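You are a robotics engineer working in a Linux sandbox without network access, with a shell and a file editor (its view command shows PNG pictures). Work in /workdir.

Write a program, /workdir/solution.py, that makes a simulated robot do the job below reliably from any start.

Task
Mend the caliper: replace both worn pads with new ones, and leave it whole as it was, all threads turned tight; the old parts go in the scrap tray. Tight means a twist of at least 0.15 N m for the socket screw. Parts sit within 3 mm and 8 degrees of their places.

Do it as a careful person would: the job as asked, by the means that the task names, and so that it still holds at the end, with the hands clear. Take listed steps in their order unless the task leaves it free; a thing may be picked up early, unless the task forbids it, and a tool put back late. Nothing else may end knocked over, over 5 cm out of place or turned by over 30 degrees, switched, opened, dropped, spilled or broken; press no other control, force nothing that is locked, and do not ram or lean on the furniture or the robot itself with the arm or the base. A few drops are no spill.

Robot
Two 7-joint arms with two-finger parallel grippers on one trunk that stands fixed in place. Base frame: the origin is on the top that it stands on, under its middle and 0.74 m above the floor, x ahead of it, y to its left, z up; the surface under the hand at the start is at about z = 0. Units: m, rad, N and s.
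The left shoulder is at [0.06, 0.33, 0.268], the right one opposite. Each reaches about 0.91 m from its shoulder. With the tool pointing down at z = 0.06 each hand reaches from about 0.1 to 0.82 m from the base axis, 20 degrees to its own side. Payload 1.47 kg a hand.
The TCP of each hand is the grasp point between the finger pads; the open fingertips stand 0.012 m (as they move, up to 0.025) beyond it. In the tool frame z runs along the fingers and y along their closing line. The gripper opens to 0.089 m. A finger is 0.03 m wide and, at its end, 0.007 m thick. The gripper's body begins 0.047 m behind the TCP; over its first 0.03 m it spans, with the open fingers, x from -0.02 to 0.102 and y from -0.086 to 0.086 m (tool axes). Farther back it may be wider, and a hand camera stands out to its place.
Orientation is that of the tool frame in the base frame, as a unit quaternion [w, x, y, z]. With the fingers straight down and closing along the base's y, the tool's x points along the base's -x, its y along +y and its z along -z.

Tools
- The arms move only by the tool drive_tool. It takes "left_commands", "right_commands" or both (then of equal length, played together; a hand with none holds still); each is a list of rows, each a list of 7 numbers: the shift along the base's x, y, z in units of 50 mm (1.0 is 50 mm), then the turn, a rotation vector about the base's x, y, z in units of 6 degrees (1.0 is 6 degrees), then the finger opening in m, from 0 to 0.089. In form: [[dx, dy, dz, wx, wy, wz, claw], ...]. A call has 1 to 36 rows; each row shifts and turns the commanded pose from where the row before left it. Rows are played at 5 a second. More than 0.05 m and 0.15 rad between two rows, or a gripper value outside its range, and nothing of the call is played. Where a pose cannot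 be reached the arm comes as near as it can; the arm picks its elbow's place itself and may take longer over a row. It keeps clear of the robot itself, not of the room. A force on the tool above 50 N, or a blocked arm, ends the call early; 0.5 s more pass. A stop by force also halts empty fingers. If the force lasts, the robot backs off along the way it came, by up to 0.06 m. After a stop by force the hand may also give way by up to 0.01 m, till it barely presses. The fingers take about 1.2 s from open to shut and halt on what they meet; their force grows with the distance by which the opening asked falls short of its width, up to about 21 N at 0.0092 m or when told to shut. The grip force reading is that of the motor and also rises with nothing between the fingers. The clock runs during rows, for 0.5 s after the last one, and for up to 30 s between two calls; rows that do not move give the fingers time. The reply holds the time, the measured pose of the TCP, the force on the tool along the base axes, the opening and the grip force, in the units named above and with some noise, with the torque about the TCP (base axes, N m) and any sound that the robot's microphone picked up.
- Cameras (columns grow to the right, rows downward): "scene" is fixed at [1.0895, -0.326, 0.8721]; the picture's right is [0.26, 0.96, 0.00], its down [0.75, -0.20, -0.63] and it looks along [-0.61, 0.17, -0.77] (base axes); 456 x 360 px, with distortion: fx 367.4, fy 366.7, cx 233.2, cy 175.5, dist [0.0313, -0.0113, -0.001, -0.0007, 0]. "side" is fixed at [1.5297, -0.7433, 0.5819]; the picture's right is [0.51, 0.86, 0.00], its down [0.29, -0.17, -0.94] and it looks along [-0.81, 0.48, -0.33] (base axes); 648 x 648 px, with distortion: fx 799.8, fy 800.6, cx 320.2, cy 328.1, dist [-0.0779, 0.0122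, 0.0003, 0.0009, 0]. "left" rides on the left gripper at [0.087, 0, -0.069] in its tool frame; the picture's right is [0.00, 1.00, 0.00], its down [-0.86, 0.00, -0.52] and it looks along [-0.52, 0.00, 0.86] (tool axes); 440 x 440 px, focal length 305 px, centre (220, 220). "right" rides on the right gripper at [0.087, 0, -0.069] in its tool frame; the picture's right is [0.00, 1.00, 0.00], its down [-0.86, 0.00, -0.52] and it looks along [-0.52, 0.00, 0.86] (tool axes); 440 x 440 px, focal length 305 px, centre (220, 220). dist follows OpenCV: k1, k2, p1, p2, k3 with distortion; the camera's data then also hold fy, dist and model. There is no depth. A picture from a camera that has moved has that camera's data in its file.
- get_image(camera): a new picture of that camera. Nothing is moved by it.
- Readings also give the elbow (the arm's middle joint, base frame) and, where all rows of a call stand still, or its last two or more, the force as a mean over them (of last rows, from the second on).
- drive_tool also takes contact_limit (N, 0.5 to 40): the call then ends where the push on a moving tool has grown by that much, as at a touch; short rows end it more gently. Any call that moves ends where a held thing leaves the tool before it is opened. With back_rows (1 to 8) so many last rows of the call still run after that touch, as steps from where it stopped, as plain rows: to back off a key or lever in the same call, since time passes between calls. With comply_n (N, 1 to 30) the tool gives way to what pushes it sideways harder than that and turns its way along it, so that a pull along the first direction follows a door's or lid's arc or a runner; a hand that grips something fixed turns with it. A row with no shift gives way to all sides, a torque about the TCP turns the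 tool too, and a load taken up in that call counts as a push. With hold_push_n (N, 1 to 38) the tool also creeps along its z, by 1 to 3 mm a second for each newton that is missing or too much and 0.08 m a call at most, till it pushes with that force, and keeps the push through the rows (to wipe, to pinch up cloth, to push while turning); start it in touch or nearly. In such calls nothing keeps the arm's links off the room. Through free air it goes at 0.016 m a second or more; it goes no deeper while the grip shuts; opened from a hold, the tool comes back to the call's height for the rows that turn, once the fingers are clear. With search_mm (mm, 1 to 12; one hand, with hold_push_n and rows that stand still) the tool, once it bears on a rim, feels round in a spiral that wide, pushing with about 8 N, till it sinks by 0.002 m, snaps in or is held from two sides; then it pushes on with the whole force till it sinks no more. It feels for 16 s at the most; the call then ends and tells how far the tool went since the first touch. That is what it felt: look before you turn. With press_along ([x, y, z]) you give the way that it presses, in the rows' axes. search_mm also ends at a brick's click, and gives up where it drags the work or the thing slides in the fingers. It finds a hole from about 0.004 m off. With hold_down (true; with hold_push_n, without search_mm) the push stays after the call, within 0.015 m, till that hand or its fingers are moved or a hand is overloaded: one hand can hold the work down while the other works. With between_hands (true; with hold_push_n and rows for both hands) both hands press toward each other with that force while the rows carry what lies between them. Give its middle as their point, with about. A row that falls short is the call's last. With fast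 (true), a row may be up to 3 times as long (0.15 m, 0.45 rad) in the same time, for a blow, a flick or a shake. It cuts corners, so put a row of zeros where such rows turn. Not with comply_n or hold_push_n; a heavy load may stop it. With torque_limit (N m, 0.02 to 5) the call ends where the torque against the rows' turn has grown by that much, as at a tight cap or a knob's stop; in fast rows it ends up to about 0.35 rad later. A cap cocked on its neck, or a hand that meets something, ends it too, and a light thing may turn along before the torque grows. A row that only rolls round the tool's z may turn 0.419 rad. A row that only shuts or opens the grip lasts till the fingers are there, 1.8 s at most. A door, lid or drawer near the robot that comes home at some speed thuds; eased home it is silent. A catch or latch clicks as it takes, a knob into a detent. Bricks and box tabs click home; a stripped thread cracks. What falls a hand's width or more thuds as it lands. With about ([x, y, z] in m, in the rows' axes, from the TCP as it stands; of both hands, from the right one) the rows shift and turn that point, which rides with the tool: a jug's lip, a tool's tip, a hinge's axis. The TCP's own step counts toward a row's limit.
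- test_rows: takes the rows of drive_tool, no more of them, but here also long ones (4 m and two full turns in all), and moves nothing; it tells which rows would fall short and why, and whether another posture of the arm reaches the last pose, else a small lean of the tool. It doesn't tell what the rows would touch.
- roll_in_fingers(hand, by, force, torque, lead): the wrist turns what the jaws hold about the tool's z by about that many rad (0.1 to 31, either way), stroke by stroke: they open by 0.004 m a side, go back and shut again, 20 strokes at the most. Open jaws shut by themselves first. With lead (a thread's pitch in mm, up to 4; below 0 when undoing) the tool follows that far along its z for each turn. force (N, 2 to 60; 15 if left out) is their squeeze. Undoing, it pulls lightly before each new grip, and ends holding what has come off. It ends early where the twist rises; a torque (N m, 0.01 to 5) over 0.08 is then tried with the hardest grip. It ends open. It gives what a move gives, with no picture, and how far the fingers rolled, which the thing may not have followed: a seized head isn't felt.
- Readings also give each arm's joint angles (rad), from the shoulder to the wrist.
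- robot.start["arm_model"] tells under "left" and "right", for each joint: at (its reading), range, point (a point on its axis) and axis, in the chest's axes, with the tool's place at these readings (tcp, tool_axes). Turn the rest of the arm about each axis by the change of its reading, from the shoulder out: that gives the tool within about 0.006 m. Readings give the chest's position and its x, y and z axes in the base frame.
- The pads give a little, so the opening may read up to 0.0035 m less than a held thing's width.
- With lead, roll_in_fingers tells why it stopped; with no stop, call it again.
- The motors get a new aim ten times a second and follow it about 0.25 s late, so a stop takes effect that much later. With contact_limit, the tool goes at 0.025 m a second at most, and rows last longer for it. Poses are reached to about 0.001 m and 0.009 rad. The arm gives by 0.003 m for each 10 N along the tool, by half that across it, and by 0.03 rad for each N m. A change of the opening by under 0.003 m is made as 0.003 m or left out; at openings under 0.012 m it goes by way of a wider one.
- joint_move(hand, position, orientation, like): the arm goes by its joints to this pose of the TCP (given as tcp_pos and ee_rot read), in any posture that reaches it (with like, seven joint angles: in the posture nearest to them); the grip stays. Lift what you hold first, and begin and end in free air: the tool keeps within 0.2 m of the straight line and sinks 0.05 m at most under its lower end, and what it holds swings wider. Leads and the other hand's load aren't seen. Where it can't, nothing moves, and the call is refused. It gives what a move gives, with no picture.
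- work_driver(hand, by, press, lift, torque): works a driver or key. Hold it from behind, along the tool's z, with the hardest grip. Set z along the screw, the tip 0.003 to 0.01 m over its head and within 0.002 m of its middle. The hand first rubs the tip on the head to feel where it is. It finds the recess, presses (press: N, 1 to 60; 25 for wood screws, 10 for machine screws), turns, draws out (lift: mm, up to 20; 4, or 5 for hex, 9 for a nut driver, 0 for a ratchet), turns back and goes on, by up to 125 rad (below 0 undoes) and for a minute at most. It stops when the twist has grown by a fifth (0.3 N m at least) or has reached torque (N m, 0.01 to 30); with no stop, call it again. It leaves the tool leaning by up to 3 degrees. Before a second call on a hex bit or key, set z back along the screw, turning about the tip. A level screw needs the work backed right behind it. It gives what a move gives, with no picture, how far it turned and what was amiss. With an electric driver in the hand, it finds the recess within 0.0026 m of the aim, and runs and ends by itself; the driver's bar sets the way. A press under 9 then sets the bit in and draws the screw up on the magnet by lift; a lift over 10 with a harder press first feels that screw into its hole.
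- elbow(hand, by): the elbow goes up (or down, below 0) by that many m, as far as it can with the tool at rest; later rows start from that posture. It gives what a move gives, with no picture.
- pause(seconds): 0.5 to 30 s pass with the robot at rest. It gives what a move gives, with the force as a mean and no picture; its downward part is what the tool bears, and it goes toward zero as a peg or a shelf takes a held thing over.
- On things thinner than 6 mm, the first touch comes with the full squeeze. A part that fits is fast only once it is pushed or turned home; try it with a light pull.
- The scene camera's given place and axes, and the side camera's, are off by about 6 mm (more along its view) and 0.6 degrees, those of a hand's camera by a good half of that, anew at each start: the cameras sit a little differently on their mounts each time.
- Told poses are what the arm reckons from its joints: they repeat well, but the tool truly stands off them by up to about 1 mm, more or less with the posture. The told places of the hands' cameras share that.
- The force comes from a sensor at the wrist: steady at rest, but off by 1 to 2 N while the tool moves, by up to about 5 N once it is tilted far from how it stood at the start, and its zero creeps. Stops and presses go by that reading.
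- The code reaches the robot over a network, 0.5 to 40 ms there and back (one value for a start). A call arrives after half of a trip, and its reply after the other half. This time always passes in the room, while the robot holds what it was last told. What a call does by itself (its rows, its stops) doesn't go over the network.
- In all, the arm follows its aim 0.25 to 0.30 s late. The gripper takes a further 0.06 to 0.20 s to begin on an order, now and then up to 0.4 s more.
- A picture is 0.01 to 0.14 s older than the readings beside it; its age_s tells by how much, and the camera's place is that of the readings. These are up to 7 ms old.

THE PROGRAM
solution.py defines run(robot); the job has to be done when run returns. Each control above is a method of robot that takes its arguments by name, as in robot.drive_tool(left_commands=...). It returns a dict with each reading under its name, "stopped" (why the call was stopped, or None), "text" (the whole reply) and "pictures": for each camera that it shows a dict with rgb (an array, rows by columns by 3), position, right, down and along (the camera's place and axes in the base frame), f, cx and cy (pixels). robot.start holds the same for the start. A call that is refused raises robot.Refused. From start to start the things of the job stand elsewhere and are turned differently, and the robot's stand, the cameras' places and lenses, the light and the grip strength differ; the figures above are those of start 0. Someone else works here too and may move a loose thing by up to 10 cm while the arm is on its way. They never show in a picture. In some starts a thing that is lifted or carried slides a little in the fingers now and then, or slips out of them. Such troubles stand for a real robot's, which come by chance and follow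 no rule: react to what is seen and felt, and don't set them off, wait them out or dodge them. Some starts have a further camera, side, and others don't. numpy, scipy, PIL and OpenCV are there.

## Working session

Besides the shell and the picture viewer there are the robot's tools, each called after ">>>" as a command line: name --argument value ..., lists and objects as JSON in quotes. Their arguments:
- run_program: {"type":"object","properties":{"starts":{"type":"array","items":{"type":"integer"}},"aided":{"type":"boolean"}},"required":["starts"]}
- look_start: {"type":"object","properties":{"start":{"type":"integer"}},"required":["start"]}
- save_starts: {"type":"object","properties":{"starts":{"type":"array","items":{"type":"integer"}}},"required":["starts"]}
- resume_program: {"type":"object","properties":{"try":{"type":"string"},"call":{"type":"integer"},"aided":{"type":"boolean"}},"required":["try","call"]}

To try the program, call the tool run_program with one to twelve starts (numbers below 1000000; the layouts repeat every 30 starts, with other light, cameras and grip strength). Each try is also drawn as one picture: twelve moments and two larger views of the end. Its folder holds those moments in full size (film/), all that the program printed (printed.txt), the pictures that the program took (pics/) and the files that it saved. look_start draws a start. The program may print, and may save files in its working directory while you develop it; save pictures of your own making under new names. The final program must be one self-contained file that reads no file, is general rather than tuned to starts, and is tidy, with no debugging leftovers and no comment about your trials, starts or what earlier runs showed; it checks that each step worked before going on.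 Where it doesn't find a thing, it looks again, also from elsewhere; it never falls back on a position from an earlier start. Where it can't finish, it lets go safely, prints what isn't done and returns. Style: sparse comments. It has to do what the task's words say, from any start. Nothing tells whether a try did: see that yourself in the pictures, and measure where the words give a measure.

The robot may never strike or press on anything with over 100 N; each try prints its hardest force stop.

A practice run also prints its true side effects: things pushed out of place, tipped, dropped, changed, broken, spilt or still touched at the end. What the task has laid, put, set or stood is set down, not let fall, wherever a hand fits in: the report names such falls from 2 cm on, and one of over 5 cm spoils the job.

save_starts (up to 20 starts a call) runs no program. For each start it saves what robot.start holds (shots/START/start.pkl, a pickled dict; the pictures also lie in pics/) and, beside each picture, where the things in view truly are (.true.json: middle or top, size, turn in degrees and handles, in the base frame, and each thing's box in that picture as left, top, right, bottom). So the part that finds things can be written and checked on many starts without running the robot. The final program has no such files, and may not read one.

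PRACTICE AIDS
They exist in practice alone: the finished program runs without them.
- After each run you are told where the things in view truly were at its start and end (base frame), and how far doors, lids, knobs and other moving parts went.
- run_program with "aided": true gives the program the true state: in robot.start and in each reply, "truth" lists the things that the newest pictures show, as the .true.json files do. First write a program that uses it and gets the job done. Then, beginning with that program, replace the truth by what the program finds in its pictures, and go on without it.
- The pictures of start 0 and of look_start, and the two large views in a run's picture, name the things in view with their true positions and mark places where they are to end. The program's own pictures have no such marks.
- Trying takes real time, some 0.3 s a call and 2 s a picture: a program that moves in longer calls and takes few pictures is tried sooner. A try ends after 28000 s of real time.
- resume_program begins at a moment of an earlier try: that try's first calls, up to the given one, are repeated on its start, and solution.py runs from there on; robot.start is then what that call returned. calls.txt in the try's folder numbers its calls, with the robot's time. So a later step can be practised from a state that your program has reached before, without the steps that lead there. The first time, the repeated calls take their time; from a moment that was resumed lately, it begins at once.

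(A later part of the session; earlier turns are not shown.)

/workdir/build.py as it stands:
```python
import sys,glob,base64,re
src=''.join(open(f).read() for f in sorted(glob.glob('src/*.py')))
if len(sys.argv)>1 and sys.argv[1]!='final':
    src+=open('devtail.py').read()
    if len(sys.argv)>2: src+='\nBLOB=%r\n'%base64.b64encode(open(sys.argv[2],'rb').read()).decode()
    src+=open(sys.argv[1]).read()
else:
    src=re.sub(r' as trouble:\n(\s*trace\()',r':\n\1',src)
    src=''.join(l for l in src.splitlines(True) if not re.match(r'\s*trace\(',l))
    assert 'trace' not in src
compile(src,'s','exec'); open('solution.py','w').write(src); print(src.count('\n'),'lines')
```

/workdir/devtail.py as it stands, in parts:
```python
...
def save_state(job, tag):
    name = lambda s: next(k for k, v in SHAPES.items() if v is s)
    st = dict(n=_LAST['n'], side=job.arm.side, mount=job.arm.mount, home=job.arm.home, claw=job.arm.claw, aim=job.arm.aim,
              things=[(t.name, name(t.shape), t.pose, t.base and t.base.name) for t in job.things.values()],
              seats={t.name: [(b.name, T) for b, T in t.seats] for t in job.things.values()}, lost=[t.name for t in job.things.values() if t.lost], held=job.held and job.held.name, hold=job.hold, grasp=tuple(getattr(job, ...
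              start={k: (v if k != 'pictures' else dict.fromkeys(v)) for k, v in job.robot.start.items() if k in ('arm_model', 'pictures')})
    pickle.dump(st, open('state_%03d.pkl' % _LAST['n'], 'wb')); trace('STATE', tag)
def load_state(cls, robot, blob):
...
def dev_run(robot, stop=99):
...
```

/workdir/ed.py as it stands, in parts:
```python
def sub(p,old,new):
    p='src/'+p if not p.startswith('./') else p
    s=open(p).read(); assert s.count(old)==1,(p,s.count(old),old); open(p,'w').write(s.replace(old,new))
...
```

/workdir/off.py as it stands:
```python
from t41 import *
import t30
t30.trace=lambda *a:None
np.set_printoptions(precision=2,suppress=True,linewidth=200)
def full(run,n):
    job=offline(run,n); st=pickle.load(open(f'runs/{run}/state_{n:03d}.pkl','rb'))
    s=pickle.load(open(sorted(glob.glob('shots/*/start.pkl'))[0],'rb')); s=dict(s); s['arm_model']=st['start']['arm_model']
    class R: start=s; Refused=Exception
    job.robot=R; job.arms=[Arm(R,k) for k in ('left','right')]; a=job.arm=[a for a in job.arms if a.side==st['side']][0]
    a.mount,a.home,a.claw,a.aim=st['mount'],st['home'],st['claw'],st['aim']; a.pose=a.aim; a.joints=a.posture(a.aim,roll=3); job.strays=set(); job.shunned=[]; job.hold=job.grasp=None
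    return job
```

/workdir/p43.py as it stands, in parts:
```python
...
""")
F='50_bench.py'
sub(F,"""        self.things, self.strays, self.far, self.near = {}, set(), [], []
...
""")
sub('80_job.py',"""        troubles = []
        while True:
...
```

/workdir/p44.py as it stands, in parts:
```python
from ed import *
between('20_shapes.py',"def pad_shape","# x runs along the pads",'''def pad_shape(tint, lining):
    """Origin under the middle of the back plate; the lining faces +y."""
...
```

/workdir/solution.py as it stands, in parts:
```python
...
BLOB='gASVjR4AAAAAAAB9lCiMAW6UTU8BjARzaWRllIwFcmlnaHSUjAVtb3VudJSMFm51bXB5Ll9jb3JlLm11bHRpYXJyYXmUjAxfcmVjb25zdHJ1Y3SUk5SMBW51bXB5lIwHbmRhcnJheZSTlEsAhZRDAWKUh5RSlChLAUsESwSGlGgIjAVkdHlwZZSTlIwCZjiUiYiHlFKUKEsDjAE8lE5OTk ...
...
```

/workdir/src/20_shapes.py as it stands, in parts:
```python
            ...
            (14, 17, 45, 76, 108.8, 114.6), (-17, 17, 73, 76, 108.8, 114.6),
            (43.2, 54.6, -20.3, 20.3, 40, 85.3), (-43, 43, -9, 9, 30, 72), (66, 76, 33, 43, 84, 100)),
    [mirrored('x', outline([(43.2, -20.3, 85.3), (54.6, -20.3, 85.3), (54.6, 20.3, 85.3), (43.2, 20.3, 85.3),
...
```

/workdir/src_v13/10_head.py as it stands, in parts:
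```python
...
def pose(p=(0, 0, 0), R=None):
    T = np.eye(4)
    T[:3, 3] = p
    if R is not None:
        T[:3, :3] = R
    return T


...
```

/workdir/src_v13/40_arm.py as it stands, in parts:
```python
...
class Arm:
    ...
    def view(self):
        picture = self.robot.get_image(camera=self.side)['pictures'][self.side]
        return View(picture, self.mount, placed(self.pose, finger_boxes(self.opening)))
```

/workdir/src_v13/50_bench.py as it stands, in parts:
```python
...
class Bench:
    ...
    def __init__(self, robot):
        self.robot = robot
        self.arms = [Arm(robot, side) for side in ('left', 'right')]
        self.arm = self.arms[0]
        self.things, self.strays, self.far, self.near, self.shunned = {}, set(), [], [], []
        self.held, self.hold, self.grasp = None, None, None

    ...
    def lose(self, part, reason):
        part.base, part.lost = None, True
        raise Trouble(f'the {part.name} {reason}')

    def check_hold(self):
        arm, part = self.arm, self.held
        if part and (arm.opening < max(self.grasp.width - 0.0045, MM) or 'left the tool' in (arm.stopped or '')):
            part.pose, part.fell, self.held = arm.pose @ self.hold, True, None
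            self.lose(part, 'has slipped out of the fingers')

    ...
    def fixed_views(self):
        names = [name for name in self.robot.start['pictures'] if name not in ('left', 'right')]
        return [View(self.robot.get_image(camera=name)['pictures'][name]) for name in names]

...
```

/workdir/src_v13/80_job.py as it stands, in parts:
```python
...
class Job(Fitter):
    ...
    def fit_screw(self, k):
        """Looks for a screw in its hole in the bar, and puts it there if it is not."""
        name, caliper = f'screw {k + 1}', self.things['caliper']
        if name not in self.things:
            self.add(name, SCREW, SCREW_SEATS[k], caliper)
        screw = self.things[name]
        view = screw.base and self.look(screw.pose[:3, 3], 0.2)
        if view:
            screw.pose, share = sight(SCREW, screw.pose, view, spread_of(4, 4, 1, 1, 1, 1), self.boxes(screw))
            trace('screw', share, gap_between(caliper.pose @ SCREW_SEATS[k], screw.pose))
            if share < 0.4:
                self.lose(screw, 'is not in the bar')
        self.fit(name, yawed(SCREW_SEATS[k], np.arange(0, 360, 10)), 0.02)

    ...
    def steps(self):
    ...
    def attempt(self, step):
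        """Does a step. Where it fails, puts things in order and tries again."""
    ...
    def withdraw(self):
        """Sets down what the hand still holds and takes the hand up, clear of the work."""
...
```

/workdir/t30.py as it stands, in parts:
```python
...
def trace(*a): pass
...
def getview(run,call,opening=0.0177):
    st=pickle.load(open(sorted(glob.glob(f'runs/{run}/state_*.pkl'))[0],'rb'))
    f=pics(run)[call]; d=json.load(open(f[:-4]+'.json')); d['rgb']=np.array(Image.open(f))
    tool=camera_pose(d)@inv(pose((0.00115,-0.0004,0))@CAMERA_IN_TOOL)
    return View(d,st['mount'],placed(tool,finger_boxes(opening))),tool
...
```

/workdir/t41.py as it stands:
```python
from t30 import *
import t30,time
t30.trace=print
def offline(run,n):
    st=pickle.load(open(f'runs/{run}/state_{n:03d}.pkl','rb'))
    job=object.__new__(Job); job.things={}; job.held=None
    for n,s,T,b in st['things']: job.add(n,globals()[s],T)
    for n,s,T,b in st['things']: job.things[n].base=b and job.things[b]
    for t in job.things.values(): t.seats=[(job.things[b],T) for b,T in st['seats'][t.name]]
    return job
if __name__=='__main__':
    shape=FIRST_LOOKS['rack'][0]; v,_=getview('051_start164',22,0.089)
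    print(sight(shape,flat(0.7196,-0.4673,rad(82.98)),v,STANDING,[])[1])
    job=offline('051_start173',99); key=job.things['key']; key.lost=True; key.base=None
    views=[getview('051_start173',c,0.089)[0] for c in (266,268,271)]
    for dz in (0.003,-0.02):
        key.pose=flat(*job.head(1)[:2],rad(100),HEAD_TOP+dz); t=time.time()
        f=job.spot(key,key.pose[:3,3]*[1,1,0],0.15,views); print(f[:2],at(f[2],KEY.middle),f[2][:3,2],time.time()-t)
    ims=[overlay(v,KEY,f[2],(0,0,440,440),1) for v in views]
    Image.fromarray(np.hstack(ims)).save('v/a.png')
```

```bash
cd /workdir && cat > p46.py <<'EOF'
from ed import *
sub('20_shapes.py', "(66, 76, 33, 43, 84, 100)),", "(66, 76, 33, 43, 84, 100),\n            (101, 119, 53, 71, 0, 14)),")
sub('50_bench.py', "self.things, self.strays, self.far, self.near, self.shunned = {}, set(), [], [], []", "self.things, self.falls, self.strays, self.far, self.near, self.shunned = {}, {}, set(), [], [], []")
sub('50_bench.py', """            self.lose(part, 'has slipped out of the fingers')""", """            self.falls[part.name] = part.pose
            self.lose(part, 'has slipped out of the fingers')""")
sub('80_job.py', """                self.lose(screw, 'is not in the bar')""", """                screw.pose = self.falls.get('bar', screw.pose)
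                self.lose(screw, 'is not in the bar')""")
EOF
python3 p46.py; ls runs/077_start241/*.pkl; python3 pic.py 077_start241 3 1.2 499 512 527 535 537 768; cat src/30_vision.py
```

```text
runs/077_start241/state_420.pkl
runs/077_start241/state_440.pkl
runs/077_start241/state_632.pkl

# ---------------------------------------------------------------- pictures

def camera_pose(picture):
    u, _, vt = np.linalg.svd(np.c_[picture['right'], picture['down'], picture['along']])
    return pose(picture['position'], u @ vt)


class View:
    """One picture with its camera's pose and the boxes of the hand that may hide things in it."""

    def __init__(self, picture, mount=np.eye(4), blinds=()):
        self.rgb = np.asarray(picture['rgb'])[..., :3]
        self.told = camera_pose(picture)
        self.camera = self.told @ mount
        self.focal = float(picture['f']), float(picture.get('fy', picture['f']))
        self.centre = float(picture['cx']) - 0.5, float(picture['cy']) - 0.5
        self.dist = [float(k) for k in picture.get('dist', (0, 0))[:2]]
        self.size = np.array(self.rgb.shape[1::-1])
        self.blinds = list(blinds)
        self.tone = cv2.GaussianBlur(np.sqrt(self.rgb.astype(np.float32) / 255 + 0.02), (0, 0), 0.7)

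    def pixels(self, x, y, z):
        """Columns and rows of points given in the camera's frame."""
        z = np.maximum(z, 1e-3)
        x, y = np.clip(x / z, -1.5, 1.5), np.clip(y / z, -1.5, 1.5)
        if any(self.dist):
            r2 = x * x + y * y
            bulge = 1 + r2 * (self.dist[0] + self.dist[1] * r2)
            x, y = x * bulge, y * bulge
        return x * self.focal[0] + self.centre[0], y * self.focal[1] + self.centre[1]

    def project(self, points, camera=None):
        return np.transpose(self.pixels(*at(inv(self.camera if camera is None else camera), points).T))

    def inside(self, uv, rim=3):
        return ((uv > rim) & (uv < self.size - 1 - rim)).all(-1)

    def read(self, maps, layers, points, shifts):
        """For each shift of the points, the values of their layers there and which of them are in the picture."""
        to_camera, (width, height) = inv(self.camera), self.size.tolist()
        u, v = self.pixels(*(np.float32(at(to_camera, points).T[:, None])
                             + np.float32(to_camera[:3, :3] @ shifts.T)[..., None]))
        inside = (u > 1) & (u < width - 2) & (v > 1) & (v < height - 2)
        cells = ((v + 0.5).astype(np.int32) + np.int32(layers * height)) * width + (u + 0.5).astype(np.int32)
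        return maps.take(cells, mode='clip'), inside

    @cached_property
    def tint_maps(self):
        """For each tint, how well each pixel suits it, from 0 to 255."""
        rgb = cv2.GaussianBlur(self.rgb.astype(np.float32), (0, 0), 0.8) + 2
        plain = (rgb.max(2) < 1.35 * rgb.min(2)) & (rgb.mean(2) > 60)
        rgb = rgb / np.median(rgb[plain] if plain.any() else rgb.reshape(-1, 3), axis=0)
        hue, *rest = cv2.split(cv2.cvtColor(rgb.astype(np.float32), cv2.COLOR_RGB2HSV))
        planes = [(hue + 60) % 360 - 60] + rest
        return np.array([np.uint8(255 * np.prod([np.clip(np.minimum(plane - lo, hi - plane) / blur + 0.5, 0, 1)
                                                 for plane, (lo, hi), blur in zip(planes, bounds, (6, 0.1, 0.15))], 0))
                         for bounds in TINTS.values()])

    @cached_property
    def edge_maps(self):
        """For eight directions, the distance in eighths of a pixel to an edge that runs across it."""
        gx, gy = (cv2.Sobel(self.tone, -1, *d, scale=1 / 8) for d in ((1, 0), (0, 1)))
        xx, xy, yy = (gx * gx).sum(2), (gx * gy).sum(2), (gy * gy).sum(2)
        strength, angle = np.sqrt(xx + yy), 0.5 * np.arctan2(2 * xy, xx - yy)
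        v, u = np.indices(strength.shape, np.float32)
        sides = [cv2.remap(strength, u + s * np.cos(angle), v + s * np.sin(angle), cv2.INTER_LINEAR) for s in (-1, 1)]
        crest = (strength >= np.maximum(*sides)) & (strength > 0.014)
        edges = [crest & (np.abs(np.cos(angle - k * np.pi / 8)) > np.cos(0.3)) for k in range(8)]
        return np.array([np.uint8(np.minimum(cv2.distanceTransform(np.uint8(~edge), cv2.DIST_L2, 3), 31) * 8 + 0.5)
                         for edge in edges])

    def without(self, boxes):
        """This view with all clues wiped out where the boxes show."""
        mask, view = np.zeros(self.rgb.shape[:2], np.uint8), copy.copy(self)
        for B, half in boxes:
            cv2.fillConvexPoly(mask, cv2.convexHull(np.int32(self.project(at(B, CORNERS * half)))), 255)
        view.tint_maps, view.edge_maps = self.tint_maps & ~mask, self.edge_maps | mask
        return view

    def edges_of(self, shape, T, others):
        """The shape's edge points that show, with their pixels and the normals there."""
        points, ways = at(T, shape.edges[:, :3]), shape.edges[:, 3:6] @ T[:3, :3].T
        sides = np.cross(ways, points - self.camera[:3, 3])
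        points = points + sides * shape.edges[:, 6:] / (norm(sides, axis=1, keepdims=True) + 1e-9)
        shows = ~hidden(self.camera[:3, 3], points, placed(T, shape.boxes) + others + self.blinds)
        uv = self.project(points[shows])
        along = self.project(points[shows] + ways[shows] * MM) - uv
        normals = along[:, ::-1] * [-1, 1] / (norm(along, axis=1, keepdims=True) + 1e-9)
        return points[shows], uv, normals

    def edge_offsets(self, uv, normals, radius):
        """How far along each normal the likeliest edge lies, and a weight for it."""
        steps = np.arange(-radius - 1, radius + 1.01, 0.25)
        probe = (uv[:, None] + normals[:, None] * steps[:, None]).astype(np.float32)
        tone = cv2.remap(self.tone, probe[..., 0], probe[..., 1], cv2.INTER_CUBIC)
        rise, steps = norm(tone[:, 4:] - tone[:, :-4], axis=2), steps[3:-3]
        before, mid, after = rise[:, :-2], rise[:, 1:-1], rise[:, 2:]
        merit = (mid >= before) * (mid > after) * np.minimum(mid, 0.12) * np.exp(-0.85 * (steps / radius) ** 2)
        best = np.arange(len(uv)), merit.argmax(1)
        fine = 0.125 * (before - after)[best] / np.minimum((before - 2 * mid + after)[best], -1e-9)
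        found = (merit[best] > 0) & (mid[best] > 0.015) & self.inside(uv)
        return steps[best[1]] + np.clip(fine, -0.25, 0.25), found * np.minimum(mid[best] / 0.06, 1)


def grid(a, b, span, step):
    """Shifts on a square lattice in the plane of the directions a and b."""
    ticks = np.arange(-round(span / step), round(span / step) + 1) * step
    return (ticks[:, None, None] * a + ticks[:, None] * b).reshape(-1, 3)


def thinned(count, most):
    return np.linspace(0, count - 1, min(count, most)).astype(int)


def scan(shape, poses, shifts, views, others=(), blur=2 * MM, colours=True):
    """The best of the poses, each tried with each shift, by edges and colours; with its score from 0 to 1."""
    best, middle, colours = (-1, poses[0]), poses[0][:3, 3], colours and len(shape.dots) > 0
    views = [view for view in views if view.inside(view.project(middle), -250)]
    for T in poses:
        total, count = np.zeros((2, 2, len(shifts)))
        for view in views:
            points, _, normals = view.edges_of(shape, T, list(others))
            layers = np.round(np.arctan2(normals[:, 1], normals[:, 0]) / (np.pi / 8)).astype(int) % 8
            reach = np.clip(blur * view.focal[0] / norm(middle - view.camera[:3, 3]), 1, 8)
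            clues = [(view.edge_maps, layers, points, np.exp(-0.5 * (np.arange(256) / 8 / reach) ** 2))]
            if colours:
                dots = at(T, shape.dots)
                shows = ~hidden(view.camera[:3, 3], dots, placed(T, shape.boxes) + list(others) + view.blinds)
                clues.append((view.tint_maps, shape.tints[shows], dots[shows], np.arange(256) / 255))
            for k, (maps, layers, points, worth) in enumerate(clues):
                some = thinned(len(points), 120)
                values, inside = view.read(maps, layers[some], points[some], shifts)
                total[k] += (np.float32(worth).take(values) * inside).sum(1)
                count[k] += inside.sum(1)
        scores = (total / (count + 12))[:1 + colours].mean(0)
        if scores.max() > best[0]:
            best = scores.max(), pose(T[:3, 3] + shifts[scores.argmax()], T[:3, :3])
    return best


def refine(shape, T, views, spread, others=(), axes=None, radii=(4, 3, 2.5, 2, 1.5, 1.5)):
    """Fits the edges. The pose may move by about spread (3 shifts, 3 turns) in the frame axes.

    Gives the pose and the share of the edge points that lie on an edge."""
    axes = flat(*T[:2, 3], yaw_of(T), T[2, 3]) if axes is None else axes
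    start, twist, share = T, np.zeros(6), 0.0
    for radius in radii:
        A, b, hits = [np.diag(1 / np.asarray(spread))], [-twist / spread], []
        for view in views:
            points, uv, normals = view.edges_of(shape, T, list(others))
            if not view.inside(uv).any():
                continue
            offsets, weights = view.edge_offsets(uv, normals, radius)
            hits += list(((np.abs(offsets) < 0.9) & (weights > 0.3))[view.inside(uv)])
            ways = [np.tile(w, (len(uv), 1)) for w in axes[:3, :3].T]
            ways += [np.cross(w, points - axes[:3, 3]) for w in ways]
            slopes = np.array([((view.project(points + w * 1e-5) - uv) * normals).sum(1) / 1e-5 for w in ways]).T
            weights = np.sqrt(weights / (1 + (offsets / (0.35 * radius)) ** 2)) / 0.7
            A.append(slopes * weights[:, None])
            b.append(offsets * weights)
        twist = twist + np.linalg.lstsq(np.vstack(A), np.concatenate(b), rcond=None)[0]
        T = axes @ nudged(np.eye(4), twist) @ inv(axes) @ start
        share = sum(hits) / (len(hits) + 5)
    return T, share


def spread_of(x, y, z, rx, ry, rz):
    """A spread from mm and degrees."""
    return np.r_[np.array([x, y, z]) * MM, rad([rx, ry, rz])]


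STANDING = spread_of(5, 5, 0.4, 0.15, 0.15, 4)


def yawed(T, angles):
    return [nudged(T, np.r_[0, 0, 0, 0, 0, a]) for a in rad(angles)]


def search(shape, poses, views, span, others=()):
    """Finds a thing that stands on the bench within span of one of the poses."""
    _, T = scan(shape, poses, grid(X, Y, span, 6 * MM), views, others, 4 * MM)
    return scan(shape, yawed(T, np.arange(-8, 9, 2)), grid(X, Y, 7.5 * MM, 1.5 * MM), views, others, 1.2 * MM)


def sight(shape, T, view, spread, others):
    """Fits a shape near the pose T. Gives the pose and the share of its edges that match."""
    fit = partial(refine, shape, views=[view], spread=spread, others=others, radii=(3, 2.5, 2, 1.5, 1.5))
    poses = yawed(T, np.degrees(spread[5]) * np.array([0, -1, -0.5, 0.5, 1]))
    shifts = grid(X, Y, 2 * spread[0], spread[0] / 3)
    found = [fit(scan(shape, poses, shifts, [view], others, spread[0] / 3, colours)[1]) for colours in (True, False)]
    kept, moved = fit(T), max(found, key=lambda pair: pair[1])
    return moved if moved[1] > kept[1] + 0.05 else kept


def climb(shape, T, views, others):
    """Fits a shape that may lie any way, from a rough pose. Gives the pose and the share of its edges that match."""
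    cube = np.array(list(itertools.product(range(-2, 3), repeat=3)))
    for step in np.array([4, 4, 3, 3, 2, 2, 1.5, 1]) * MM:
        middle = pose(at(T, shape.middle))
        turns = [middle @ spin(way * step * 55) @ inv(middle) @ T for way in np.vstack([0 * X, X, Y, Z, -X, -Y, -Z])]
        _, T = scan(shape, turns, cube * step, views, others, step * 0.8)
    return refine(shape, T, views, spread_of(2, 2, 2, 3, 3, 3), others, pose(at(T, shape.middle)))


def likely_spots(views, tint, height, width, centre, radius):
    """The places on the bench, within radius of centre, where most of a colour shows at that height."""
    x, y = np.meshgrid(*(np.arange(-radius, radius, 0.01) + c for c in centre[:2]))
    total, seen = np.zeros(x.shape), np.full(x.shape, 0.5)
    for view in views:
        values, inside = view.read(view.tint_maps, TINT[tint], np.c_[x.flat, y.flat, 0 * x.ravel()], Z[None] * height)
        total, seen = total + (values * inside).reshape(x.shape), seen + inside.reshape(x.shape)
    heat, spots = cv2.GaussianBlur(total / seen, (0, 0), width / 0.03), []
    heat[np.hypot(x - centre[0], y - centre[1]) > radius] = -1
    for _ in range(5):
        k = heat.argmax()
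        spots.append((x.flat[k], y.flat[k]))
        heat[np.hypot(x - x.flat[k], y - y.flat[k]) < max(0.6 * width, 0.05)] = -1
    return spots


def mount_from(shape, T, views):
    """The hand camera's true pose against its told one, and the pose of the shape, from several views."""
    points = shape.edges[::4, :3]
    targets = []
    for view in views:
        _, own = search(shape, yawed(T, (-10, 0, 10)), [view], 24 * MM)
        own, share = refine(shape, own, [view], spread_of(4, 4, 6, 1, 1, 2), axes=own @ pose(Z * 0.1),
                            radii=(5, 4, 3, 3, 2, 2, 1.5, 1.5))
        if share > 0.5:
            targets.append((view, view.project(at(own, points))))
    if len(targets) < 3:
        return None
    spread = np.r_[spread_of(4, 4, 5, 0.6, 0.6, 0.6), spread_of(30, 30, 0.3, 0.05, 0.05, 20)]

    def misses(x):
        mount, stand = nudged(np.eye(4), (x * spread)[:6]), nudged(T, (x * spread)[6:])
        return np.concatenate([x] + [0.2 * (view.project(at(stand, points), view.told @ mount) - uv).ravel()
                                     for view, uv in targets])

    x = least_squares(misses, np.zeros(12), loss='soft_l1').x
    if np.sqrt(np.mean(misses(x)[12:] ** 2)) / 0.2 > 1.2:
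        return None
    return nudged(np.eye(4), (x * spread)[:6]), nudged(T, (x * spread)[6:])
```

View /workdir/v/a.png

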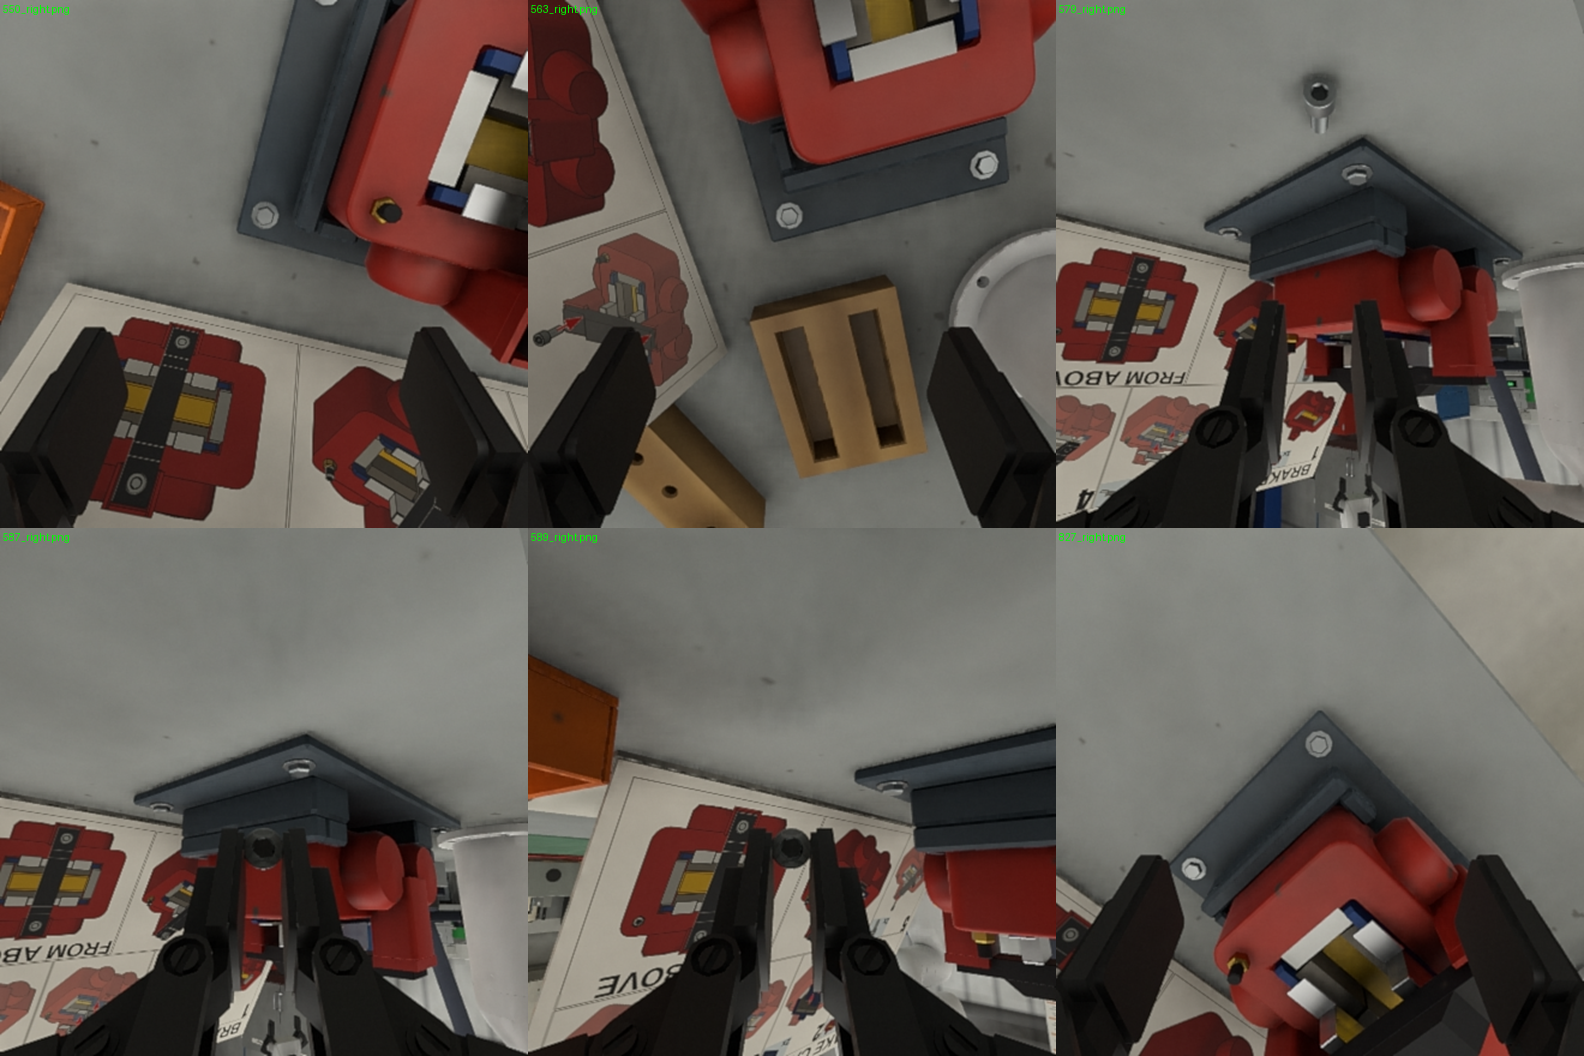

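```bash
cd /workdir && cat > e16.py <<'EOF'
def run(robot):
    if robot.start['t'] < 1:
        del globals()['BLOB']
        return dev_run(robot)
    job, tag = load_state(Job, robot, BLOB); arm = job.arm
    job.falls['bar'] = pose(FALL)
    try:
        for k, (name, step) in list(enumerate(job.steps()))[tag:]:
            trace('=====', k, name); job.attempt(step); save_state(job, k + 1)
        job.withdraw(); print('ALL DONE')
    except Exception:
        trace(traceback.format_exc()); print(traceback.format_exc()[-300:]); job.arm.view(); job.fixed_views()
EOF
python3 - <<'EOF'
from off import *
job=full('076_start241',335); print(job.things['bar'].pose[:3,3], job.things['caliper'].pose[:3,3])
for c in (349,351,353):
    v,_=getview('077_start241' if False else '076_start241',c,0.089); cam=v.camera; d=cam[:3,:3]@np.array([0,-0.12,1]); print(cam[:3,3]+d*(0.03-cam[2,3])/d[2])
EOF
```

```text
[ 0.44 -0.58  0.  ] [ 0.28 -0.42 -0.  ]
[ 0.34 -0.48  0.03]
[ 0.34 -0.49  0.03]
[ 0.34 -0.48  0.03]
```

```bash
cd /workdir && sed -i 's/pose(FALL)/pose((0.34, -0.485, 0.14))/' e16.py && python3 build.py e16.py runs/077_start241/state_632.pkl; cp -r src src_v14
```

```text
2116 lines
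```

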